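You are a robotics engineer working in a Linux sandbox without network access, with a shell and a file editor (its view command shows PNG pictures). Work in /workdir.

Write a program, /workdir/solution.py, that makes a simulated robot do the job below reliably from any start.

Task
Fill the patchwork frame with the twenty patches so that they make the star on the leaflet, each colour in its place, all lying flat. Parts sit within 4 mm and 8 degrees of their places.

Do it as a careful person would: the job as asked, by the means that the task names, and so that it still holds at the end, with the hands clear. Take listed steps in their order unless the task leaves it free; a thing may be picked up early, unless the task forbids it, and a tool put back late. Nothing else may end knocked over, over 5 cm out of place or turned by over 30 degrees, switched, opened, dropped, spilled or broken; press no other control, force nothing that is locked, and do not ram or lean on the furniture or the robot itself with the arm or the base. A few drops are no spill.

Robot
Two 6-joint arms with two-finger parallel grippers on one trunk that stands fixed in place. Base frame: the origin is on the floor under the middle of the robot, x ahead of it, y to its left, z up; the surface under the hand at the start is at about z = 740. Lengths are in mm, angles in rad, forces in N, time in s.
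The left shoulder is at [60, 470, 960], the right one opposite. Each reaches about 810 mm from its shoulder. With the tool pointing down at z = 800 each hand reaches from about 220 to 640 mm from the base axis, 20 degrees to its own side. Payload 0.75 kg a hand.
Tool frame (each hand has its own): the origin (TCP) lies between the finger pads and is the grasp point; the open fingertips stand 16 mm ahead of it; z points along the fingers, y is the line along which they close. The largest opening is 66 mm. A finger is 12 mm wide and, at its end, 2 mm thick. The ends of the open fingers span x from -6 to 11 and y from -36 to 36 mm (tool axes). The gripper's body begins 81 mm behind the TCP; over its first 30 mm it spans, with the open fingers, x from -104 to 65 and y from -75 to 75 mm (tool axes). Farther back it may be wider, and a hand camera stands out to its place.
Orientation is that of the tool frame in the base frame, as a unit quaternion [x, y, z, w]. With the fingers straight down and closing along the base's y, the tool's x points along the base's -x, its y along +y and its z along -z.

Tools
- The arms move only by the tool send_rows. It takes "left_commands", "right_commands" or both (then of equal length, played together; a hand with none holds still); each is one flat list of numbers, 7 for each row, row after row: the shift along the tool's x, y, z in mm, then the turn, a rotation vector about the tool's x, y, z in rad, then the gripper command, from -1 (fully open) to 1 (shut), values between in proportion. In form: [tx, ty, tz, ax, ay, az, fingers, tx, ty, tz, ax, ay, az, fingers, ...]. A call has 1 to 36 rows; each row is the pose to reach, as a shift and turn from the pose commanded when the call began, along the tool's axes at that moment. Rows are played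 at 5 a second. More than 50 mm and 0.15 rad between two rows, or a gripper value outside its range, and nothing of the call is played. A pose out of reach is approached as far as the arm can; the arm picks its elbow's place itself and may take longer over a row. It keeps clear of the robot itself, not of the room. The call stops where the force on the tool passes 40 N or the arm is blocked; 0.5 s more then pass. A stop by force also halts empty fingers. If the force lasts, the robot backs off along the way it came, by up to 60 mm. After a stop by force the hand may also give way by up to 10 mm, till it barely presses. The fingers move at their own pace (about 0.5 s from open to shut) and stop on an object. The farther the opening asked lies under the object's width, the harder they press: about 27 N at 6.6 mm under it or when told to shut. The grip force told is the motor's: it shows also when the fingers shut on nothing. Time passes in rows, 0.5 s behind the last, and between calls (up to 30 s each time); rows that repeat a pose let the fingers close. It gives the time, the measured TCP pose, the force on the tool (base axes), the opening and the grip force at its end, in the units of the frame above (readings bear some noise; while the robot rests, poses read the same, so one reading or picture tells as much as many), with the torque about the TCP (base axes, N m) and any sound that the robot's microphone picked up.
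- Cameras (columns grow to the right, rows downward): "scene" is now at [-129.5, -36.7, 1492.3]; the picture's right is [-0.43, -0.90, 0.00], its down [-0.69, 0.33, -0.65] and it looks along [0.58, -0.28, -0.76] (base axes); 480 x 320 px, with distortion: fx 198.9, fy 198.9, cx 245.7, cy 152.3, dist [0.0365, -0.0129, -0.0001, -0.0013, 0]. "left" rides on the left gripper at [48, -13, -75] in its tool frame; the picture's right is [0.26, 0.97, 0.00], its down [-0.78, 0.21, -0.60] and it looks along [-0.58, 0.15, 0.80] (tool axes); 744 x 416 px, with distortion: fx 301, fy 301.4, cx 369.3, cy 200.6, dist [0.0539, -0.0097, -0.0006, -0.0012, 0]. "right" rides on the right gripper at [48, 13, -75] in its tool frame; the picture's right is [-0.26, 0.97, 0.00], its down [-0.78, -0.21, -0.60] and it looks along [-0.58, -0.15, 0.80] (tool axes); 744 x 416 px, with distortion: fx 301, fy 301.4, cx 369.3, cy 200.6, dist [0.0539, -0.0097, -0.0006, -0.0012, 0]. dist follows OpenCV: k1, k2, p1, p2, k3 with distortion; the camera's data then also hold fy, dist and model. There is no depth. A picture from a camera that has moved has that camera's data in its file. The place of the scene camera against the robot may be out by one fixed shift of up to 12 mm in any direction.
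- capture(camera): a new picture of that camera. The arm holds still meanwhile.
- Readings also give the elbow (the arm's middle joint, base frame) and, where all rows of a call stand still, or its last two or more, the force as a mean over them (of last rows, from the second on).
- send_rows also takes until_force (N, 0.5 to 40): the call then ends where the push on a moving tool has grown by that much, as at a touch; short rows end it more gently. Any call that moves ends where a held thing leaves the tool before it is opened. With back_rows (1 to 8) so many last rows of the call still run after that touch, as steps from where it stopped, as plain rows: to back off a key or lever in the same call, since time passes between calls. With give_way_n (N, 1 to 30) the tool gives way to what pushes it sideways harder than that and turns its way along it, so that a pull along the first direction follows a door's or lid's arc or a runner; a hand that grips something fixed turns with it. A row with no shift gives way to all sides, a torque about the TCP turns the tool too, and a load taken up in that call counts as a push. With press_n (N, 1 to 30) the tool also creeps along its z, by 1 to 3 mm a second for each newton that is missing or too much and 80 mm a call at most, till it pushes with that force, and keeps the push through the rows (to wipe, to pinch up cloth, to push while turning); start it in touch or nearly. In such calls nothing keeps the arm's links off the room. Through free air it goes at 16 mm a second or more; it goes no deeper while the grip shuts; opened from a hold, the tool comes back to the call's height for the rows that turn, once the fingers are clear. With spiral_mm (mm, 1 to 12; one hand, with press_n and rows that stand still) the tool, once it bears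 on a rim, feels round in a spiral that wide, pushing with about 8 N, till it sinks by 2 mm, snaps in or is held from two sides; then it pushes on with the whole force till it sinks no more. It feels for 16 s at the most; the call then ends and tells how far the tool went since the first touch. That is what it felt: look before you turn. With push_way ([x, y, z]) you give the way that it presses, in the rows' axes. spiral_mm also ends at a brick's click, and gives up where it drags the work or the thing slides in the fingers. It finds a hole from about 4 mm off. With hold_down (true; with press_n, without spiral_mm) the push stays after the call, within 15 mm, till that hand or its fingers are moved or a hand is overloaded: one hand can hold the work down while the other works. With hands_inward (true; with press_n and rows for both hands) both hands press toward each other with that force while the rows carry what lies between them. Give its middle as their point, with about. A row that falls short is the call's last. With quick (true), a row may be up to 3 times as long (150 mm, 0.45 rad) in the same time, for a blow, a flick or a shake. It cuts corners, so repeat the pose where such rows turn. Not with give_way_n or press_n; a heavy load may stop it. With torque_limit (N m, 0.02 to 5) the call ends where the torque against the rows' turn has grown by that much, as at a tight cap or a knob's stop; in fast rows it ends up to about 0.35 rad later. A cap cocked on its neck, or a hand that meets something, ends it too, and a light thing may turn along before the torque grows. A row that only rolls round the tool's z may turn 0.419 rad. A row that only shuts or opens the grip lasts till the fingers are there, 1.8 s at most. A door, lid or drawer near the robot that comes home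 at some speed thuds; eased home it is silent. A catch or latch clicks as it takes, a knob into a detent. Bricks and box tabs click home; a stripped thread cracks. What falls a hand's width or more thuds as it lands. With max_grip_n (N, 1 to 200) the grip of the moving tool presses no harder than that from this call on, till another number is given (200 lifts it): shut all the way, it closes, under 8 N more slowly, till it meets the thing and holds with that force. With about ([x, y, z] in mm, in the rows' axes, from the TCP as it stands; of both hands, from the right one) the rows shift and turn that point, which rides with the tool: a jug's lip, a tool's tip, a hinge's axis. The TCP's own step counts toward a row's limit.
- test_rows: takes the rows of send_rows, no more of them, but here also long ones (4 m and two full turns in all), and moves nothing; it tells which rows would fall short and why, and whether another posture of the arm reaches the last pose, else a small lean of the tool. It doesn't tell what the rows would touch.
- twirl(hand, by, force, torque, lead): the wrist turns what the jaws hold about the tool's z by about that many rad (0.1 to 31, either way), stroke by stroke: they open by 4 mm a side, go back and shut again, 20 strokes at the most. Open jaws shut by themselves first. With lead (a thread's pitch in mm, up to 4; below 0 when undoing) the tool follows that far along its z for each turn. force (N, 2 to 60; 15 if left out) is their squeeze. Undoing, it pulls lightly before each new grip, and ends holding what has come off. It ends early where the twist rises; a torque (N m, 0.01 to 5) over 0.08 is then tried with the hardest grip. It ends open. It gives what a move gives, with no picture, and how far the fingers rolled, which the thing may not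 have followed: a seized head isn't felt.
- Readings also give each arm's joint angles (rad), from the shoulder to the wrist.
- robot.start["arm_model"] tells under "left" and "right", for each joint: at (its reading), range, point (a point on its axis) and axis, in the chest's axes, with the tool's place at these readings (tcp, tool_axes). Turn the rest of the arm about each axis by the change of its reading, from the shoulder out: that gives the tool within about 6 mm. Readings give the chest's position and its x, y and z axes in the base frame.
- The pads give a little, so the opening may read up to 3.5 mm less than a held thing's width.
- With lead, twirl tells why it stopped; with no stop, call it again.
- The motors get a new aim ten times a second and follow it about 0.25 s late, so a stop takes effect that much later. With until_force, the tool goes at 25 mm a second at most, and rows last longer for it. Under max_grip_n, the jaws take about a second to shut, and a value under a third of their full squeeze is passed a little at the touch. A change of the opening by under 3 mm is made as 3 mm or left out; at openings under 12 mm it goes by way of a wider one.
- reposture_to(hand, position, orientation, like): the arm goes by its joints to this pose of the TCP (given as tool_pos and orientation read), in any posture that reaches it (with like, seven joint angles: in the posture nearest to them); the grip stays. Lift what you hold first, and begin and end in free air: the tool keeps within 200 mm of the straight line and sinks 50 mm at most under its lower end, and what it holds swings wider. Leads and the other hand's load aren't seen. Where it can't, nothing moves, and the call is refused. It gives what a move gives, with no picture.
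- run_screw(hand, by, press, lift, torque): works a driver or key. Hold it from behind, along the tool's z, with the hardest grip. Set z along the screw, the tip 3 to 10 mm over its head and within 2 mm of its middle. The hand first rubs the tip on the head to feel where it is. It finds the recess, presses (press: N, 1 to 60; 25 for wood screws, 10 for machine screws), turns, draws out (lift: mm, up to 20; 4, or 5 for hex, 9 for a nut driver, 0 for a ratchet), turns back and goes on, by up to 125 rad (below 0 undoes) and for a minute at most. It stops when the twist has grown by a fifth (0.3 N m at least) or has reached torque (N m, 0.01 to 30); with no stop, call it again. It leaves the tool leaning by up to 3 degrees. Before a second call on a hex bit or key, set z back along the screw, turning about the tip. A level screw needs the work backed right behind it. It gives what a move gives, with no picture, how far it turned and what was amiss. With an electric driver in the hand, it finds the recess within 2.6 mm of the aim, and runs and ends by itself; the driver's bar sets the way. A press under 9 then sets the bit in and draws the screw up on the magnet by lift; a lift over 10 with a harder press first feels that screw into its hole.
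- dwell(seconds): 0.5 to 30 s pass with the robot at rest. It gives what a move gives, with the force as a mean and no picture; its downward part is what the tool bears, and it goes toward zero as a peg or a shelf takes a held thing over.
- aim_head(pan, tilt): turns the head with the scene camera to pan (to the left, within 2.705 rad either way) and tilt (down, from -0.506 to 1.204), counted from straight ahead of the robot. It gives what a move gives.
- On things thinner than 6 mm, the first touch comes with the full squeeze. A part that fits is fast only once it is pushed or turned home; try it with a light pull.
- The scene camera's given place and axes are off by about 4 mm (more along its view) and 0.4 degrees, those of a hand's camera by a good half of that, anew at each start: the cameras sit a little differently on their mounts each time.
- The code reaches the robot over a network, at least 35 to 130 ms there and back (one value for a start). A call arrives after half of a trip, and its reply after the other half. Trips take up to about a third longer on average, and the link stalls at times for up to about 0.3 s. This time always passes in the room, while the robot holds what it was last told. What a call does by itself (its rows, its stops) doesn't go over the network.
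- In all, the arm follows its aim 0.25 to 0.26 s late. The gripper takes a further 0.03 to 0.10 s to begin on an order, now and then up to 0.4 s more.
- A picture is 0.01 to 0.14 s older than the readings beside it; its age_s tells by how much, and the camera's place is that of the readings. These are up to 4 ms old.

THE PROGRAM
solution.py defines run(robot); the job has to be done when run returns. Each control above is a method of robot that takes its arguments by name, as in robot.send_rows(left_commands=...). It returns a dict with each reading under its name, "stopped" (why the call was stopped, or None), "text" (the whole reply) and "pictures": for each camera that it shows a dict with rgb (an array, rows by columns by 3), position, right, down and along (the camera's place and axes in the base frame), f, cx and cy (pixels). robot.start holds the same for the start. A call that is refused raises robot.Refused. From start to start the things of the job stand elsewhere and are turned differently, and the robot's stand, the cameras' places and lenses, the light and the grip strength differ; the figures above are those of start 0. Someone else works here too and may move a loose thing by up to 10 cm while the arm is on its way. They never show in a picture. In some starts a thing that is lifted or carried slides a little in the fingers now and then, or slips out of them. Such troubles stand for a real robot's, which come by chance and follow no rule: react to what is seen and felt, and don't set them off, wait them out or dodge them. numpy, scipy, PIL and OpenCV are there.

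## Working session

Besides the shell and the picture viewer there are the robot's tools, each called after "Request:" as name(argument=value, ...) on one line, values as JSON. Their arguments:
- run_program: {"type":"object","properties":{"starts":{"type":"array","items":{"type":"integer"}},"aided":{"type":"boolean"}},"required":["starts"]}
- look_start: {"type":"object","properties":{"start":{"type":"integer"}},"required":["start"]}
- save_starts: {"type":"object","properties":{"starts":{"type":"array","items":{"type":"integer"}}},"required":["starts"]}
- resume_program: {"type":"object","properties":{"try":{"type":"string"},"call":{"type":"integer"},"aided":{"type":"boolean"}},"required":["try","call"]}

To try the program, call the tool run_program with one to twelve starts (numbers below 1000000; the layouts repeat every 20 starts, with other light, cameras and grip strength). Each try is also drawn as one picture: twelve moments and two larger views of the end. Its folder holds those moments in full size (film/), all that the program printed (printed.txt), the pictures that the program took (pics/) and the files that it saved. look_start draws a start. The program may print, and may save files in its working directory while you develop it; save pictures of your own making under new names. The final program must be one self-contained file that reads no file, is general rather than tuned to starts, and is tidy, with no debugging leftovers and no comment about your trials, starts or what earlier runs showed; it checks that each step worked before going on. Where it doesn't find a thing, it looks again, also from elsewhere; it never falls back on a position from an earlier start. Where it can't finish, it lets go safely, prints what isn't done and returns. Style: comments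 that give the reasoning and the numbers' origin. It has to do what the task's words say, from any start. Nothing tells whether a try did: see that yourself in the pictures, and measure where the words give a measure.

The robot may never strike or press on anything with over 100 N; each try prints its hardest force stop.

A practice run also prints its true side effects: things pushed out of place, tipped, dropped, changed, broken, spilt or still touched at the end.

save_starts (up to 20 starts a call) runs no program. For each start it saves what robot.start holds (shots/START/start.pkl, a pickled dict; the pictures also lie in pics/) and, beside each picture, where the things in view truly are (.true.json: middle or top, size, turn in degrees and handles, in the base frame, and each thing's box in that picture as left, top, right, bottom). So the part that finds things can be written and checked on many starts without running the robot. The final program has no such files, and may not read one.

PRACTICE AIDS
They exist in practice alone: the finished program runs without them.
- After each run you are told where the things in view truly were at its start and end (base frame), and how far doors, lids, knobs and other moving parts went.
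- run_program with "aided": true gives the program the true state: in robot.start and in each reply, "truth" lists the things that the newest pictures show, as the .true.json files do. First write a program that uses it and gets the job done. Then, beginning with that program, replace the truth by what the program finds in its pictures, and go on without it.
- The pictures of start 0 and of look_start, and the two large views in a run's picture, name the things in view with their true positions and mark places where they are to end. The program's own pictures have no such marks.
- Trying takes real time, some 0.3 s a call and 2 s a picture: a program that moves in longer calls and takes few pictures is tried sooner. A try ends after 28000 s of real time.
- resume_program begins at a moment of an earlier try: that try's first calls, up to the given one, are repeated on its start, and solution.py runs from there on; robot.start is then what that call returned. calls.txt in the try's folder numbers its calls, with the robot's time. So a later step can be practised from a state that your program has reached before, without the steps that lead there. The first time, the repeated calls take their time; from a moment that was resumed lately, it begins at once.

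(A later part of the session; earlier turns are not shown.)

```bash
cd /workdir && cat src/f_job.py
```

```text
# ----------------------------------------------------------------------------
# The job
# ----------------------------------------------------------------------------

# The knob is 13 mm wide: this leaves 5 mm on each side, and 4 mm to the next knobs in the star.
OPENING = 23.0
# The task allows 4 mm and 8 degrees; the pictures may be out by 0.7 mm and 2 degrees.
SEATED_WITHIN = (2.9, np.radians(5.5))
# How far a thing may be from where it is expected: x, y, z (mm) and the turns about them (rad).
ROUGHLY = np.array([8, 8, 8, 0.04, 0.04, 0.15])
LYING = np.array([5, 5, 1.0, 0.01, 0.01, 0.12])
SEATED = np.array([1.5, 1.5, 0.5, 0.005, 0.005, 0.04])
GRIPPED = np.array([3, 3, 1.0, 0.015, 0.015, 0.1])
FRAME_UNSEEN = np.array([20, 20, 20, 0.08, 0.08, 0.08])
FRAME_KNOWN = np.array([2, 2, 0.7, 0.003, 0.003, 0.012])


def lies_in(patch, place):
    """Is the patch so near a place in the frame that it can be slid there?"""
    return patch.distance(place) < 7 and abs(wrap(yaw_of(patch.place) - yaw_of(place))) < 0.25


class Setback(Exception):
    """A step did not work out; the job goes on from what is seen then."""


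class FrameMoved(Setback):
    """The frame is not where it was."""


class Impossible(Exception):
    """The job cannot be finished."""


class Job:
    def __init__(self, robot):
        self.robot = robot
        self.hands = [Hand(robot, side) for side in ("right", "left")]
        self.hand = self.hands[0]
        self.cells, self.patches = star(), []
        self.frame = self.table = None
        self.held = self.in_hand = self.picked_from = None
        self.failed_yaws = {kind: [] for kind in KINDS}

    def use(self, hand):
        """Only one arm is over the table at a time."""
        if hand is not self.hand:
            self.hand.park()
        self.hand, hand.parked = hand, False

    def view_from(self, hand, stand):
        self.use(hand)
        hand.travel(stand, opening=FULL_OPENING)
        return hand.look()

    # -- Getting to know the table and the arms --------------------------------

    def overview(self):
        """The scene camera's picture and the frame in it, with both arms out of the way."""
        for hand in self.hands:
            hand.park()
        for pan in (None, -0.2, -0.7, 0.3):
            if pan is not None:
                self.robot.aim_head(pan=pan, tilt=0.9)
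            picture = Picture(self.robot.capture(camera="scene")["pictures"]["scene"])
            ahead = np.array([450.0, -100.0])     # the middle of what the two arms reach
            picture.balance(picture.table_white(ahead, 400))
            frame, score = search_frame(picture, ahead, 350)
            if score > 0.2:
                return picture, frame
        raise Impossible("the frame is not in sight")

    def take_table(self, picture, frame):
        self.table = Table(picture, frame)
        for hand in self.hands:
            hand.table = self.table

    def locate_frame(self, picture):
        """Search the picture for the frame, keeping to the same side as its far one. It may
        have been moved by 100 mm."""
        place, score = search_frame(picture, self.frame[:2, 3], 130)
        place = flat_pose(*place[:3, 3], yaw_of(self.frame) + wrap(yaw_of(place) - yaw_of(self.frame), np.pi / 2))
        solids = [(solid, place @ inverse(self.frame) @ at) for solid, at in solids_of(self.in_frame())]
        fit = fit_frame(picture, place, FRAME_UNSEEN, (24, 14, 8, 4, 3), solids)
        if solids:
            # Patches hide most of the lines that tell its tilt, but by then that is known.
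            fit = fit_frame(picture, levelled(fit.place, FLOOR_Z), FRAME_KNOWN, (8, 5, 3), solids)
        level_sure = np.diag(fit.covariance)[3:].max() < 0.015 ** 2
        return fit if score > 0.3 and fit.share > 0.5 and fit.hits > (50 if solids else 80) and level_sure else None

    def detect(self, picture, kinds=KINDS, around=None, radius=240):
        """(kind, fit) for the patches that show clearly and lie about flat."""
        found = []
        for kind in kinds:
            for place in search_patches(picture, kind, (picture.place if around is None else around)[:2, 3], radius):
                fit = fit_patch(picture, kind, place, ROUGHLY, (8, 5, 3), self.solids_near(place, beyond=15))
                if is_sure(kind, fit) and self.table.room(fit.place[:3, 3]) > -40:
                    found.append((kind, fit))
        return found

    def table_points(self, around, radius):
        """Points of the table to be looked at, one every 25 mm."""
        points = ground_grid((230, 740), (-650, 450), 25, TRAY_Z + THICK).reshape(-1, 3)
        return points[(np.linalg.norm(points[:, :2] - around[:2, 3], axis=1) < radius) & (self.table.room(points) > -20)]

    def survey(self):
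        """The hands are up to 25 mm and 6 degrees from where they are read, almost wholly through
        constant offsets in the joints. Looking at the frame and the patches from many postures
        gives those offsets and the places of all the things at once."""
        scene, rough = self.overview()
        self.take_table(scene, rough)
        of_patches = []
        for _ in range(3):
            self.frame, of_frame = rough, []
            for hand in self.hands:
                for stand in hand.calibration_views(rough, 8):
                    picture = self.view_from(hand, stand)
                    fit = self.locate_frame(picture)
                    of_frame += [Sighting(hand, picture, fit)] if fit else []
                    of_patches += [Sighting(hand, picture, fit, kind) for kind, fit in self.detect(picture)]
            # The views only count if the frame has stayed where it was.
            scene, rough = self.overview()
            if len(of_frame) >= 4 and np.abs(difference(self.frame, rough) * [1, 1, 1, 0, 0, 100]).max() < 8:
                break
        else:
            raise Impossible("the hand cameras don't get a steady view of the frame")
        points = self.table_points(rough, 600)
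        points = points[self.table.tray_depth(points) > -60] if len(self.table.trays) == 2 else points
        for hand in self.hands:
            for stand in hand.covering_views(points[(points[:, 1] - rough[1, 3]) * hand.shoulder[1] > 0], 300, 9):
                picture = self.view_from(hand, stand)
                of_patches += [Sighting(hand, picture, fit, kind) for kind, fit in self.detect(picture)]
        calibrate(self.hands, [of_frame], [FLOOR_Z])
        for _ in range(2):
            groups = group_sightings(of_patches)
            frame, *places = calibrate(self.hands, [of_frame] + groups, [FLOOR_Z] + [TRAY_Z] * len(groups))
        self.frame = levelled(frame, FLOOR_Z)
        for hand in self.hands:
            hand.calibrated = True
        # The scene camera may be out by a fixed shift, which the frame gives away.
        scene.place[:2, 3] += (self.frame - rough)[:2, 3]
        self.take_table(scene, self.frame)
        for group, place in sorted(zip(groups, places), key=lambda entry: -len(entry[0])):
            kind = group[0].kind
            if sum(patch.kind is kind for patch in self.patches) < sum(cell.kind is kind for cell in self.cells):
                self.note(kind, place)
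            else:
                self.table.keep_off(place)

    # -- Keeping track of things -----------------------------------------------

    def frame_distance(self, place):
        """How far a place is from the frame's middle, along the frame's sides."""
        return np.abs((inverse(self.frame) @ place)[:2, 3]).max()

    def in_frame(self):
        return [patch for patch in self.patches if self.frame_distance(patch.place) < INNER and patch is not self.held]

    def resting(self, place):
        """The pose of a patch that lies flat there."""
        return levelled(place, self.frame[2, 3] if self.frame_distance(place) < INNER else self.table.level(place[:3, 3]))

    def solids_near(self, place, beyond):
        near = [patch for patch in self.patches if beyond < patch.distance(place) < 75]
        return solids_of(near) + (rim_solids(self.frame) if self.frame_distance(place) < 130 else [])

    def note(self, kind, place):
        """Enter a patch that was seen, in place of any that was thought to lie there."""
        self.patches = [patch for patch in self.patches if patch.distance(place) > 15]
        self.patches.append(Patch(kind, self.resting(place)))
        self.table.make_room(place)

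    def refit(self, picture, patch, sigma):
        prior = patch.place if patch is self.held else self.resting(patch.place)
        solids = [entry for entry in self.solids_near(prior, beyond=-1) if entry[1] is not patch.place]
        fit = track_patch(picture, patch.kind, prior, sigma, solids)
        sure = is_sure(patch.kind, fit, patch is self.held)
        if sure:
            patch.place = fit.place
        return sure

    def confirm(self, picture, patch):
        """Measure a patch that lies under the hand; forget it if it isn't there."""
        if self.refit(picture, patch, LYING):
            return
        last = patch.place
        for _, fit in self.detect(picture, [patch.kind], last, 20):
            patch.place = fit.place
            if deviation(patch.kind, fit.place, last)[1] < 0.2 and self.refit(picture, patch, LYING):
                return
        self.lose(patch)
        raise Setback(f"a {patch.kind.name} patch is not where it was")

    def lose(self, patch):
        self.patches.remove(patch)
        self.hunt(patch.kind, patch.place, (50, 140))

    def hunt(self, kind, around, radii):
        """Look for a patch that is missing, in widening circles, till one turns up."""
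        known = sum(patch.kind is kind for patch in self.patches)
        for radius in radii:
            points = self.table_points(around, radius)
            for hand in sorted(self.hands, key=lambda hand: np.linalg.norm(hand.shoulder - around[:3, 3])):
                for stand in hand.covering_views(points, 230 + radius / 3, 2 + radius // 40):
                    picture = self.view_from(hand, stand)
                    for _, fit in self.detect(picture, [kind]):
                        if all(patch.distance(fit.place) > 15 or patch.kind is not kind for patch in self.patches):
                            self.note(kind, fit.place)
                    if sum(patch.kind is kind for patch in self.patches) > known:
                        return True
        return False

    def move_frame(self, place):
        for patch in self.in_frame():
            patch.place = place @ inverse(self.frame) @ patch.place
        self.frame = place

    def watch_frame(self, picture, around=None):
        """Follow the frame, and the patches in it near a place. Where they hide too much
        of it, they show in its stead that it hasn't moved."""
        solids = solids_of(self.in_frame() + ([self.held] if self.held else []))
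        fit = fit_frame(picture, levelled(self.frame, FLOOR_Z), FRAME_KNOWN, (8, 5, 3), solids)
        seen = fit.share > 0.4 and fit.hits > 25
        if seen:
            self.move_frame(fit.place)
        near = [patch for patch in self.in_frame() if around is not None and patch.distance(around) < 62]
        if sum(self.refit(picture, patch, SEATED) for patch in near) < 2 and not seen:
            raise FrameMoved()

    def find_frame_again(self):
        for count in (3, 8):
            for hand in self.hands:
                for stand in hand.calibration_views(self.frame, count):
                    fit = self.locate_frame(self.view_from(hand, stand))
                    if fit:
                        return self.move_frame(levelled(fit.place, FLOOR_Z))
        raise Impossible("the frame has moved out of the hand cameras' sight")

    # -- Deciding what to do next ------------------------------------------------

    def way_in(self, cell, patches):
        """Where to lower a patch beside those that lie in the frame, and how much play it has there."""
        to_frame = inverse(self.frame)
        others = [patch.kind.corners(to_frame @ patch.place) for patch in patches
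                  if patch.distance(self.frame @ cell.place) < 75]
        return widest_way_in(cell.kind.corners(cell.packed), others)

    def seated(self):
        """The patch in each filled cell. One that crowds an empty cell is to be laid again."""
        seated = {}
        for cell, patch in itertools.product(self.cells, self.patches):
            if patch.kind is cell.kind and np.less(deviation(cell.kind, patch.place, self.frame @ cell.place), SEATED_WITHIN).all():
                seated[cell] = patch
        for cell in set(self.cells) - set(seated):
            if self.way_in(cell, seated.values())[1] < 0.8:
                beside = [other for other in seated if np.linalg.norm((other.place - cell.place)[:2, 3]) < 46]
                del seated[max(beside, key=lambda other: np.dot(
                    deviation(other.kind, seated[other].place, self.frame @ other.packed), (1, 25)))]
        return seated

    def best_move(self, patch, cells):
        """The cheapest way to one of the cells, straight or by a put-down for a new grip."""
        others = [other for other in self.patches if other is not patch]
        ends = [(self.frame @ cell.packed @ pose(rz(turn)), cell) for cell in cells
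                if cell.kind is patch.kind and (self.way_in(cell, others)[1] > 0 or patch.distance(self.frame @ cell.place) < 6)
                for turn in np.arange(0, 6.2, patch.kind.period)]
        ends = [end for end in ends if lies_in(patch, end[0])] or ends
        finish, moves, failed = np.zeros((1, len(self.hands), *GRIPS.shape[:2])), [], self.failed_yaws[patch.kind]
        if ends:
            places, cells = zip(*ends)
            finish = grip_costs(self.hands, places)
            moves.append(cheapest_move(self.hands, patch, places, cells, finish, failed))
        if not moves or moves[0].cost > REGRIP_COST + 1:
            spots, free = free_spots(self.table, self.frame, others, patch.kind)
            if free.any():
                through = spot_costs(self.hands, spots, free, finish.min(axis=0))
                # Of spots that are equally good, a near one is better.
                through += np.linalg.norm((spots[free] - patch.place)[:, :2, 3], axis=1)[:, None, None, None] / 1000
                moves.append(cheapest_move(self.hands, patch, spots[free], [None] * free.sum(), through, failed))
        return min(moves, key=lambda move: move.cost)

    def next_move(self):
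        """What lies astray in the frame comes first, then the leaflet's steps in their order."""
        seated = self.seated()
        empty = [cell for cell in self.cells if cell not in seated]
        if not empty:
            return None
        loose = [patch for patch in self.patches if patch not in seated.values()]
        due = [patch for patch in loose if self.frame_distance(patch.place) < OUTER + 10]
        if not due:
            step = next(step for step in STEPS if any(cell.kind in step for cell in empty))
            kinds = [kind for kind in step if any(cell.kind is kind for cell in empty)]
            due = [patch for patch in loose if patch.kind in kinds]
            if not due:
                if not self.hunt(kinds[0], self.frame, (200, 650)):
                    raise Impossible(f"a {kinds[0].name} patch is nowhere to be seen")
                return self.next_move()
        move = min((self.best_move(patch, empty) for patch in due), key=lambda move: move.cost)
        if not np.isfinite(move.cost):
            raise Impossible(f"a {move.patch.kind.name} patch or its cell is out of reach")
        return move

    # -- Handling ---------------------------------------------------------------

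    def take(self, patch, grip):
        """Grip the knob. The arm may arrive 6 mm off, so it first lines up just above the knob."""
        hand = self.hand
        hand.travel(levelled(patch.place, CARRY_Z) @ grip, opening=OPENING)
        self.confirm(hand.look(), patch)
        place = levelled(patch.place, patch.place[2, 3])
        above = raised(place @ grip, TALL - FACE + 3)
        hand.travel(above, stride=12)
        hand.settle(above, GRIP_POINT, across=1.8, height=3.0)
        hand.settle(place @ grip, GRIP_POINT, across=1.2, height=1.0)
        hand.fingers(0)
        if not self.has_knob():
            raise Setback("the fingers missed the knob")
        # Shutting draws the knob to the middle between the fingers.
        self.held, self.in_hand, self.picked_from = patch, inverse(hand.tool) @ place, place
        self.in_hand[1, 3] = 0

    def rise(self, height):
        """Straight up, till a patch in the fingers would be at this height."""
        tool = self.hand.tool
        self.hand.travel(raised(tool, height - (tool @ self.in_hand)[2, 3]), stride=12)

    def has_knob(self):
        """The 13 mm knob reads as about 11 between the soft pads."""
        return self.hand.opening == 0 and 8 < self.hand.width < 15

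    def watch_held(self, picture):
        """Measure how the patch sits in the fingers. Its tilt shows too faintly to be taken over."""
        tool = self.hand.tool
        self.held.place = expected = tool @ self.in_hand
        if not self.has_knob() or not self.refit(picture, self.held, GRIPPED):
            raise Setback("the patch has slipped in the fingers")
        change = difference(expected, self.held.place) * [1, 1, 1, 0, 0, 1]
        self.in_hand = moved_by(self.in_hand, change)

    def tool_for(self, place):
        return place @ inverse(self.in_hand)

    def held_miss(self, place):
        """Where the held patch is against a place, by the readings."""
        return (self.hand.tool @ self.in_hand - place)[:3, 3]

    def in_cell(self, place, shift=(0, 0), height=0.0):
        """A pose in the frame's coordinates, shifted and raised, in the base frame."""
        return levelled(self.frame, self.frame[2, 3]) @ pose(position=(*shift, height)) @ place

    def watch_cell(self, goal):
        """The frame, the neighbours and the held patch, all in one picture."""
        picture = self.hand.look()
        self.held.place = self.hand.tool @ self.in_hand
        self.watch_frame(picture, self.in_cell(goal))
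        self.watch_held(picture)

    def insert(self, cell, turn):
        """Lower the patch where it has most play: the arm comes to rest up to 1 mm off, and the
        gaps of the finished star are no wider than that."""
        hand, goal = self.hand, cell.packed @ pose(rz(turn))
        others = [patch for patch in self.patches if patch is not self.held]
        hand.travel(self.tool_for(self.in_cell(goal, self.way_in(cell, others)[0], CARRY_Z - FLOOR_Z)))
        for _ in range(4):
            hand.travel(self.tool_for(self.in_cell(goal, self.way_in(cell, others)[0], TALL + 1)), stride=10)
            self.watch_cell(goal)
            shift, play = self.way_in(cell, others)
            if play < 0:
                raise Setback("a cell has become too narrow")
            hand.settle(self.tool_for(self.in_cell(goal, shift, FACE + 6)), self.in_hand[:3, 3],
                        across=np.clip(play / 3, 0.6, 1.2), height=3.0)
            # On the rim it would stand 7 mm high, on a neighbour 12.
            if self.lower_to(self.in_cell(goal, shift, 2.5), within=3.3):
                return
        raise Setback("a patch doesn't go into its cell")

    def lower_to(self, place, within):
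        """Does the held patch get down to a place? Friction may cut a go short."""
        for _ in range(3):
            self.hand.nudge(self.tool_for(place), self.in_hand[:3, 3])
            if self.held_miss(place)[2] < within:
                return True
        return False

    def put_down(self, place):
        try:
            self.hand.travel(self.tool_for(levelled(place, CARRY_Z)))
            self.hand.travel(self.tool_for(raised(place, 2)), stride=12)
            if not self.lower_to(place, within=3):
                raise Setback("something is in the way of a patch")
        except (Setback, Stopped):
            self.table.keep_off(place)
            raise
        self.let_go()

    def let_go(self):
        """Open, rise, and see where the patch has come to lie."""
        hand, patch = self.hand, self.held
        patch.place = self.resting(hand.tool @ self.in_hand)
        hand.fingers(OPENING)
        self.held = None
        self.rise(CARRY_Z)
        picture = hand.look()
        if self.frame_distance(patch.place) < INNER:
            self.watch_frame(picture, patch.place)
        self.confirm(picture, patch)

    def carry_out(self, move):
        hand, patch, cell = move.hand, move.patch, move.cell
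        self.use(hand)
        self.failed_yaws[patch.kind].append(yaw_and_lean(move.grip[:3, :3])[0])
        self.take(patch, move.grip)
        if not cell:
            self.rise(CARRY_Z)
            self.watch_held(hand.look())
            self.put_down(move.place)
        else:
            turn = yaw_of(inverse(self.frame @ cell.packed) @ move.place)
            last = len(self.in_frame()) == len(self.cells) - 1
            goal = (cell.place if last else cell.packed) @ pose(rz(turn))
            if lies_in(patch, move.place):
                self.watch_cell(goal)
            else:
                self.rise(CARRY_Z)
                self.watch_held(hand.look())
                self.insert(cell, turn)
            # It slides to its place just clear of the floor.
            hand.settle(self.tool_for(self.in_cell(goal, height=1.0)), self.in_hand[:3, 3], across=0.7, height=1.5)
            self.let_go()
        self.failed_yaws[patch.kind].clear()

    def spot_for_held(self):
        """The nearest free spot that the hand reaches with the grip it has."""
        hand, patch = self.hand, self.held
        spots, free = free_spots(self.table, self.frame, [other for other in self.patches if other is not patch], patch.kind)
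        tools = self.tool_for(spots[free])
        position, axes = tools[:, :3, 3], tools[:, :3, :3]
        spots = spots[free][hand.within_reach(position, axes, slack=2) & (hand.room(position, axes) > 15)]
        return min(spots, key=lambda spot: patch.distance(spot) + 30 * abs(wrap(yaw_of(spot) - yaw_of(patch.place))),
                   default=self.picked_from)

    def recover(self):
        """After a setback: rise, and put down what is still held or look for what has been lost."""
        hand, patch = self.hand, self.held
        hand.fingers(hand.opening)
        if patch:
            patch.place = hand.tool @ self.in_hand
        if not self.has_knob():
            self.held = None
            hand.fingers(max(OPENING, hand.opening))
        hand.travel(raised(hand.tool, max(0, CARRY_Z + 25 - hand.tool[2, 3])), stride=15)
        if self.held:
            self.put_down(self.spot_for_held())
        elif patch:
            self.lose(patch)

    def inspect(self):
        """Measure all the patches in the frame afresh. True if the star is complete."""
        unseen = self.in_frame()
        for hand in self.hands + self.hands:
            if unseen:
                for stand in hand.covering_views(np.array([patch.place[:3, 3] for patch in unseen]), 230, 4):
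                    picture = self.view_from(hand, stand)
                    self.watch_frame(picture)
                    unseen = [patch for patch in unseen if np.linalg.norm((patch.place - picture.place)[:3, 3]) > 240
                              or not self.refit(picture, patch, 2 * SEATED)]
        for patch in unseen:
            self.lose(patch)
        return not unseen and len(self.seated()) == len(self.cells)

    # -- Bringing the frame within reach ------------------------------------------

    def reaches_cells(self, frame):
        """Is there a grip for every cell? A square may be laid at any quarter turn, which only renames its grips."""
        costs = grip_costs(self.hands, [frame @ cell.packed for cell in self.cells])
        return np.isfinite(costs).any(axis=(1, 2, 3)).all()

    def pull_frame(self):
        """Where the frame stands beyond the arms' reach, draw it nearer by its rim, no farther than need be."""
        shifts = sorted(ground_grid((-120, 1), (-60, 61), 10, 0).reshape(-1, 3), key=np.linalg.norm)
        outline = ground_grid((-OUTER, OUTER + 1), (-OUTER, OUTER + 1), OUTER / 4, 0).reshape(-1, 3)
        loose = [patch for patch in self.patches if patch not in self.in_frame()]
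        for shift in shifts:
            goal = pose(position=shift) @ self.frame
            swept = np.vstack([carry(self.frame, outline) + share * shift for share in (0.5, 1)])
            clear = self.table.tray_depth(swept).max() < -3 and all(
                np.abs(carry(inverse(goal), patch.place[:3, 3])[:2]).max() > OUTER + 25 for patch in loose)
            # The soft arm lets the frame lag by up to 10 mm.
            if clear and self.reaches_cells(pose(position=(10, 0, 0)) @ goal):
                break
        else:
            raise Impossible("the frame is out of reach and has no room to come nearer")
        # The fingers close across the rim, with their tips 2 mm over the floor.
        rims = [self.frame @ pose(rz(turn)) @ flat_pose((INNER + OUTER) / 2, 0, 0.8 - FACE, 0)
                for turn in np.arange(4) * np.pi / 2]
        rims = [rim for rim in rims if all(patch.distance(rim) > 55 for patch in self.patches)]
        costs = grip_costs(self.hands, rims) + grip_costs(self.hands, pose(position=shift) @ rims) if rims else np.inf
        costs = np.where(np.abs(np.cos(YAWS)) < 0.01, costs, np.inf)
        if not np.isfinite(costs).any():
            raise Impossible("the frame is out of reach and its rim cannot be gripped")
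        rim, hand, lean, yaw = np.unravel_index(costs.argmin(), costs.shape)
        grip, hand = inverse(self.frame) @ rims[rim] @ GRIPS[lean, yaw], self.hands[hand]
        self.use(hand)
        hand.travel(raised(self.frame @ grip, 45), opening=2 * OPENING)
        self.watch_frame(hand.look())
        target = levelled(self.frame, self.frame[2, 3]) @ grip
        hand.travel(raised(target, 1), stride=12)
        hand.settle(target, GRIP_POINT, across=1.5, height=1.0)
        hand.fingers(0)
        hand.travel(pose(position=shift) @ hand.tool, stride=6)
        hand.fingers(2 * OPENING)
        hand.travel(raised(hand.tool, 45), stride=12)
        self.find_frame_again()

    # -- The whole job --------------------------------------------------------------

    def do(self):
        self.survey()
        trouble = None
        # Twenty patches, a new grip for half of them, and as many tries again to spare.
        for _ in range(70):
            try:
                if trouble:
                    self.recover()
                    if isinstance(trouble, FrameMoved):
                        self.find_frame_again()
                    trouble = None
                if not self.reaches_cells(self.frame):
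                    self.pull_frame()
                elif move := self.next_move():
                    self.carry_out(move)
                elif self.inspect():
                    return
            except (Setback, Stopped) as setback:
                trouble = trouble if isinstance(trouble, FrameMoved) else setback
        raise Impossible("too many tries have failed")

    def stand_down(self):
        """Leave nothing in the fingers and the arms clear of the table."""
        for _ in range(3):
            try:
                if self.held or self.hand.tool[2, 3] < CARRY_Z:
                    self.recover()
                for hand in self.hands:
                    hand.park()
                return
            except (Setback, Stopped):
                pass

    def missing(self):
        seated = self.seated() if self.patches else {}
        names = [cell.kind.name for cell in self.cells if cell not in seated]
        return ", ".join(f"{names.count(kind.name)} {kind.name}" for kind in KINDS if kind.name in names)


def run(robot):
    job = Job(robot)
    try:
        job.do()
        print("The star is complete.")
    except (Impossible, Stopped) as reason:
        print(f"Not done: {reason}. Patches not in place: {job.missing() or 'unknown'}.")
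    job.stand_down()
```

```bash
cd /workdir && cat src/e_plan.py src/d_hand.py
```

```text
# ----------------------------------------------------------------------------
# The star, and how to get a patch to its cell
# ----------------------------------------------------------------------------

# The leaflet's steps, in their order.
STEPS = ((GREEN,), (CREAM,), (PINK, BLUE), (YELLOW, RED))


class Cell:
    """A patch's place in the frame. It is laid a little outward of it, at `packed`: that
    gathers the frame's play in the middle and leaves the last squares 2 mm all round."""

    def __init__(self, kind, place, packed):
        self.kind, self.place, self.packed = kind, place, packed


def star():
    """The leaflet's star is the same at every quarter turn, but for yellow and red taking turns
    in the middle. A right triangle's inscribed circle has a radius of 0.293 of a short side."""
    small, large = 0.293 * CELL, 0.293 * CELL * np.sqrt(2)
    cells = []
    for quarter in range(4):
        turn = pose(rz(quarter * np.pi / 2))
        for kind, x, y, yaw, (dx, dy) in (
                (GREEN, 1.5 * CELL, 1.5 * CELL, 0, (0.7, 0.7)),
                (CREAM, 2 * CELL - large, 0, 0, (0.7, 0)),
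                (BLUE, CELL + small, CELL - small, -np.pi / 2, (1.3, 0.5)),
                (PINK, CELL + small, small - CELL, 0, (1.3, -0.5)),
                ((YELLOW, RED)[quarter % 2], CELL / 2, CELL / 2, 0, (0.7, 0.7))):
            cells.append(Cell(kind, turn @ flat_pose(x, y, 0, yaw), turn @ flat_pose(x + dx, y + dy, 0, yaw)))
    return cells


def deviation(kind, place, wanted):
    """Distance (mm) and turn (rad) between two poses of a patch."""
    return np.linalg.norm((place - wanted)[:2, 3]), abs(wrap(yaw_of(place) - yaw_of(wanted), kind.period))


def widest_way_in(corners, others):
    """The shift of a patch's outline, in the frame's coordinates, that keeps it farthest from the
    rim and from other outlines, and that distance. More than 3.5 mm isn't sought."""
    shifts = ground_grid((-10, 10.1), (-10, 10.1), 0.25, 0).reshape(-1, 3)[:, :2]
    gap = INNER - np.abs(corners + shifts[:, None]).max(axis=(1, 2))
    for other in others:
        # Two convex outlines are as far apart as along the best of their sides' normals.
        sides = np.vstack([np.roll(outline, 1, axis=0) - outline for outline in (corners, other)])
        normals = np.vstack([sides, -sides])[:, ::-1] * [1, -1]
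        normals /= np.linalg.norm(normals, axis=1, keepdims=True)
        apart = (other @ normals.T).min(axis=0) - (corners @ normals.T).max(axis=0)
        gap = np.minimum(gap, (apart - shifts @ normals.T).max(axis=1))
    best = (np.minimum(gap, 3.5) - 0.05 * np.linalg.norm(shifts, axis=1)).argmax()
    return shifts[best], gap[best]


# The pads hold the knob here (tool frame): 4 mm behind the fingertips, in the middle of their width.
GRIP_POINT = np.array([2.5, 0, 12.0])
# A patch is carried with its underside here, 16 mm over the knobs in the frame.
CARRY_Z = 785.0
# Leaning the tool adds up to 120 mm of reach; at 35 degrees its bracket is 13 mm over the knobs.
LEANS = np.radians([-15, -8, 0, 8, 15, 20, 25, 30, 35])
YAWS = np.radians(np.arange(0, 360, 7.5))
# What an extra put-down costs, against 1 for a lean of 26 degrees or a joint near its limit.
REGRIP_COST = 3.0


def grip_pose(yaw, lean):
    """The tool in a patch's frame, with the fingertips' lower corner 1.2 mm over its face."""
    axes = tool_axes(yaw, lean)
    height = FACE + 1.2 + 4.3 * np.cos(lean) + 5 * abs(np.sin(lean))
    return pose(axes, np.array([0, 0, height]) - axes @ GRIP_POINT)


GRIPS = np.array([[grip_pose(yaw, lean) for yaw in YAWS] for lean in LEANS])


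def grip_costs(hands, places):
    """How awkward each grip is on a patch at each place, by place, hand, lean and yaw;
    infinite where the hand can't get there or lift it from there."""
    tools = np.asarray(places)[:, None, None] @ GRIPS
    position, axes = tools[..., :3, 3], tools[..., :3, :3]
    costs = []
    for hand in hands:
        q, bend = hand.solve(position, axes)
        room = hand.room(position, axes)
        to_limit = np.minimum(q - hand.limits[:, 0], hand.limits[:, 1] - q).min(axis=-1)
        cost = ((LEANS[:, None] / 0.45) ** 2 + ramp(bend, 0.8, 0.4) + ramp(to_limit, 0.25, 0.05)
                + ramp(q[..., 4], 0.8, 0.4) + ramp(np.abs(q[..., 3]), 0.5, 1.4) + ramp(room, 40, 10))
        possible = (room > 10) & hand.within_reach(position, axes) & hand.within_reach(position + [0, 0, 45], axes)
        costs.append(np.where(possible, cost, np.inf).astype(np.float32))
    return np.stack(costs, axis=1)


def free_spots(table, frame, patches, kind):
    """Where a patch can be put down for a new grip: poses by spot and turn, and which of
    them lie flat on a tray or the bare table, 10 mm from everything else."""
    depth = table.tray_depth(table.grid)
    free = ((depth > 8) | ((depth < -4) & table.bare)) & ~table.taken & (table.room(table.grid) > 0)
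    free &= np.abs(carry(inverse(frame), table.grid)[..., :2]).max(axis=-1) > OUTER
    free = free.astype(np.uint8)
    for patch in patches:
        fill_hull(free, table.cell_of(patch.kind.corners(patch.place)), 0)
    distance = cv2.distanceTransform(free, cv2.DIST_L2, 3) * table.STEP
    middles = ground_grid((230, 600), (-520, 320), 20, 0).reshape(-1, 3)
    middles = middles[sample(distance, table.cell_of(middles)) > 26]
    places = np.array([[flat_pose(x, y, z, yaw) for yaw in YAWS]
                       for (x, y, _), z in zip(middles, map(table.level, middles))]).reshape(-1, len(YAWS), 4, 4)
    corners = kind.corners(places)
    outline = np.concatenate([corners, (corners + np.roll(corners, 1, axis=2)) / 2], axis=2)
    return places, sample(distance, table.cell_of(outline)).min(axis=-1) > 10 + table.STEP


class Move:
    """One hand takes a patch with one grip and carries it to a place: in a cell, or else on a free spot."""

    def __init__(self, cost, hand, patch, grip, place, cell):
        self.cost, self.hand, self.patch, self.grip, self.place, self.cell = cost, hand, patch, grip, place, cell


def cheapest_move(hands, patch, places, cells, finish, failed_yaws):
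    """`finish` is what it costs to let go at each place with each grip, and all that follows.
    Grips like those that have just failed cost more."""
    total = finish + grip_costs(hands, [patch.place])
    total += sum(ramp(np.abs(wrap(YAWS - yaw)), 0.8, 0.3) for yaw in failed_yaws)
    at, hand, lean, yaw = np.unravel_index(total.argmin(), total.shape)
    return Move(total.min(), hands[hand], patch, GRIPS[lean, yaw], places[at], cells[at])


def spot_costs(hands, spots, free, finish):
    """What it costs to put a patch down on each spot with each grip and to get it from there to
    where `finish` says, through a second spot if need be."""
    # Turning the patch on its spot only shifts the grips round.
    turned = (np.arange(len(YAWS))[:, None] + np.arange(len(YAWS))) % len(YAWS)
    costs = np.moveaxis(grip_costs(hands, spots[:, 0])[..., turned], 3, 1)[free] + REGRIP_COST / 2
    for _ in range(2):
        through = costs + (costs + finish).min(axis=(1, 2, 3), keepdims=True)
        finish = np.minimum(finish, through.min(axis=0))
    return through
# ----------------------------------------------------------------------------
# An arm with its camera
# ----------------------------------------------------------------------------

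class Hand(Arm):
    def __init__(self, robot, side):
        super().__init__(robot, side)
        self.table, self.whites = None, []
        self.calibrated = self.parked = False
        self.lens = Picture(robot.start["pictures"][side])
        self.lens.hide_fingers(self.mount, FULL_OPENING, 8)

    def look(self):
        picture = Picture(self.robot.capture(camera=self.side)["pictures"][self.side])
        # The picture's own camera place is the reading at the moment it was taken.
        self.q = self.match(self.q, picture.place @ inverse(self.given_mount), 1e-3)
        picture.place = self.tool @ self.mount
        picture.hide_fingers(self.mount, self.width, 3 if self.calibrated else 14)
        # The views from high up, before calibration, show enough of the table to tell its white.
        if not self.calibrated:
            self.whites.append(picture.table_white(self.tool[:2, 3], 300))
        picture.balance(np.median(self.whites, axis=0))
        return picture

    def park(self):
        """Folded up in front of its own shoulder, out of the other arm's way."""
        if not self.parked:
            self.travel(raised(self.tool, max(0, 850 - self.tool[2, 3])),
                        pose(tool_axes(0, 0), [self.shoulder[0] + 250, 1.1 * self.shoulder[1], 950]))
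        self.parked = True

    def room(self, position, axes):
        """How far the whole hand stays in front of the leaflet."""
        return self.table.room(hand_corners(position, axes)).min(axis=-1)

    def too_far(self, position, axes):
        too_far = super().too_far(position, axes)
        if self.table:
            room = self.room(position, axes)
            too_far |= room < min(room[0], room[-1], 15) - 1
        return too_far

    def viewpoints(self, heights):
        """A spread of safe tool poses above the table to choose views from."""
        stands = np.array(list(itertools.product(
            np.arange(250, 660, 45), np.arange(-640, 420, 45), heights,
            np.radians(np.arange(-150, 151, 30)), (-0.3, 0, 0.3))))
        position, axes = stands[:, :3], tool_axes(stands[:, 3], stands[:, 4])
        free = self.within_reach(position, axes, slack=2) & (self.room(position, axes) > 30)
        poses = np.tile(np.eye(4), (free.sum(), 1, 1))
        poses[:, :3, :3], poses[:, :3, 3] = axes[free], position[free]
        return poses[::len(poses) // 2500 + 1]

    def sees(self, poses, points, farthest, border=0):
        """For each tool pose and point: would the point show, at least `border` pixels
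        from the fingers and the picture's edge, and no more than 50 degrees aslant?"""
        cameras = poses @ self.mount
        rays = (points[None] - cameras[:, None, :3, 3]).astype(np.float32)
        seen = rays @ cameras[:, :3, :3].astype(np.float32)
        pixels = seen[..., :2] / np.maximum(seen[..., 2:], 1) * self.lens.focal + self.lens.centre
        room = cv2.distanceTransform(np.pad(self.lens.clear, 1).astype(np.uint8), cv2.DIST_L2, 3)[1:-1, 1:-1]
        distance = np.linalg.norm(rays, axis=-1)
        return (sample(room, pixels) > border) & (distance < farthest) & (-rays[..., 2] > 0.64 * distance)

    def in_order(self, poses):
        """Nearest first, by the joints' travel."""
        left = dict(enumerate(self.solve(poses[:, :3, 3], poses[:, :3, :3])[0]))
        q, order = self.q, []
        while left:
            order.append(min(left, key=lambda i: np.abs((left[i] - q) * [3, 3, 3, 1, 1, 1]).max()))
            q = left.pop(order[-1])
        return poses[order]

    def calibration_views(self, frame, count):
        """Poses that show the frame well and differ as much as possible in every joint."""
        poses = self.viewpoints((800, 840, 880))
        marks = carry(frame, ground_grid((-90, 91), (-90, 91), 22.5, 0).reshape(-1, 3))
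        shown = self.sees(poses, marks, 330).mean(axis=1)
        poses = poses[shown >= min(0.6, np.sort(shown)[-8 * count])]
        q = self.solve(poses[:, :3, 3], poses[:, :3, :3])[0] * [2, 2, 2, 2, 1.5, 0.7]
        picks = [np.linalg.norm(q - q.mean(axis=0), axis=1).argmin()]
        while len(picks) < count:
            picks.append(np.linalg.norm(q[:, None] - q[picks], axis=-1).min(axis=1).argmax())
        return self.in_order(poses[picks])

    def covering_views(self, points, farthest, most):
        """Few poses that between them show as many of the points as can be seen."""
        poses = self.viewpoints((830, 860, 900))
        shown = self.sees(poses, points, farthest, border=45)
        unseen, picks = shown.any(axis=0), []
        while unseen.any() and len(picks) < most:
            picks.append((shown & unseen).sum(axis=1).argmax())
            unseen &= ~shown[picks[-1]]
        return self.in_order(poses[picks])


class Sighting:
    """A thing's pose in a camera's frame, with the motor angles at that moment."""

    # What constant joint offsets leave unexplained: 0.3 mm and 1.5 mrad.
    UNEXPLAINED = np.diag(np.array([0.3] * 3 + [1.5e-3] * 3) ** 2)

    def __init__(self, hand, picture, fit, kind=None):
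        self.hand, self.q, self.kind = hand, hand.q.copy(), kind
        self.seen = inverse(picture.place) @ fit.place
        self.whiten = np.linalg.inv(np.linalg.cholesky(fit.covariance + self.UNEXPLAINED))
        self.doubt = np.trace(fit.covariance[:3, :3]) / fit.share ** 4

    def turn(self, angle):
        self.seen = self.seen @ pose(rz(angle))
        self.whiten = self.whiten @ np.kron(np.eye(2), rz(angle))

    def place(self):
        return self.hand.forward(self.q + self.hand.offset) @ self.hand.mount @ self.seen


def calibrate(hands, groups, heights):
    """Find each arm's joint offsets and its camera's mounting, together with the places of the
    things that were sighted. Each group holds the sightings of one thing, which lies flat at
    about the height given. Returns the places."""
    sightings = [sighting for group in groups for sighting in group]
    thing = np.repeat(np.arange(len(groups)), [len(group) for group in groups])
    owner = np.array([hands.index(sighting.hand) for sighting in sightings])
    q, seen, whiten = (np.array([getattr(sighting, name) for sighting in sightings])
                       for name in ("q", "seen", "whiten"))
    guess = np.array([(*group[0].place()[:2, 3], z, yaw_of(group[0].place())) for group, z in zip(groups, heights)])
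    # The task's figures: tool off by 2 to 6 degrees, cameras by about 2.5 mm and 0.25 degrees.
    sigma = np.r_[np.tile([0.03] * 3 + [0.05] * 3 + [2.5] * 3 + [0.005] * 3, len(hands)),
                  np.tile([50, 50, 0.4, 0.3], len(groups))]
    split = 12 * len(hands)

    def unpack(x):
        x = x * sigma
        for hand, own in zip(hands, x[:split].reshape(-1, 12)):
            hand.offset, hand.mount = own[:6], moved_by(hand.given_mount, own[6:])
        return guess + x[split:].reshape(-1, 4)

    def misses(x):
        places, found = unpack(x)[thing], np.empty_like(seen)
        for i, hand in enumerate(hands):
            found[owner == i] = hand.forward(q[owner == i] + hand.offset) @ hand.mount @ seen[owner == i]
        back = np.swapaxes(found[:, :3, :3], 1, 2)
        return apply(whiten, np.c_[apply(back, places[:, :3] - found[:, :3, 3]), log_rot(back @ rz(places[:, 3]))])

    x = np.zeros(len(sigma))
    x[:split] = np.concatenate([[*hand.offset, *difference(hand.given_mount, hand.mount)] for hand in hands]) / sigma[:split]
    # The robust loss lets a wrong sighting, or a patch that lies lower than a tray, stand apart.
    for loss in ("soft_l1", "cauchy"):
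        x = least_squares(lambda x: np.r_[misses(x).ravel(), x], x, loss=loss, f_scale=2, ftol=1e-4, max_nfev=30).x
    return [flat_pose(*place) for place in unpack(x)]


def group_sightings(sightings):
    """Sightings of the same patch, the surest first. No two knobs stand closer than 28 mm."""
    groups = []
    for sighting in sorted(sightings, key=lambda sighting: sighting.doubt):
        place = sighting.place()
        near = [group for group in groups if np.linalg.norm((group[0].place() - place)[:2, 3]) < 25]
        if not near:
            groups.append([sighting])
        for group in near:
            turn = yaw_of(group[0].place()) - yaw_of(place)
            if group[0].kind is sighting.kind and abs(wrap(turn, sighting.kind.period)) < 0.25:
                # A square looks the same at every quarter turn; name the same one in all sightings.
                sighting.turn(turn - wrap(turn, sighting.kind.period))
                group.append(sighting)
                break
    return groups
```

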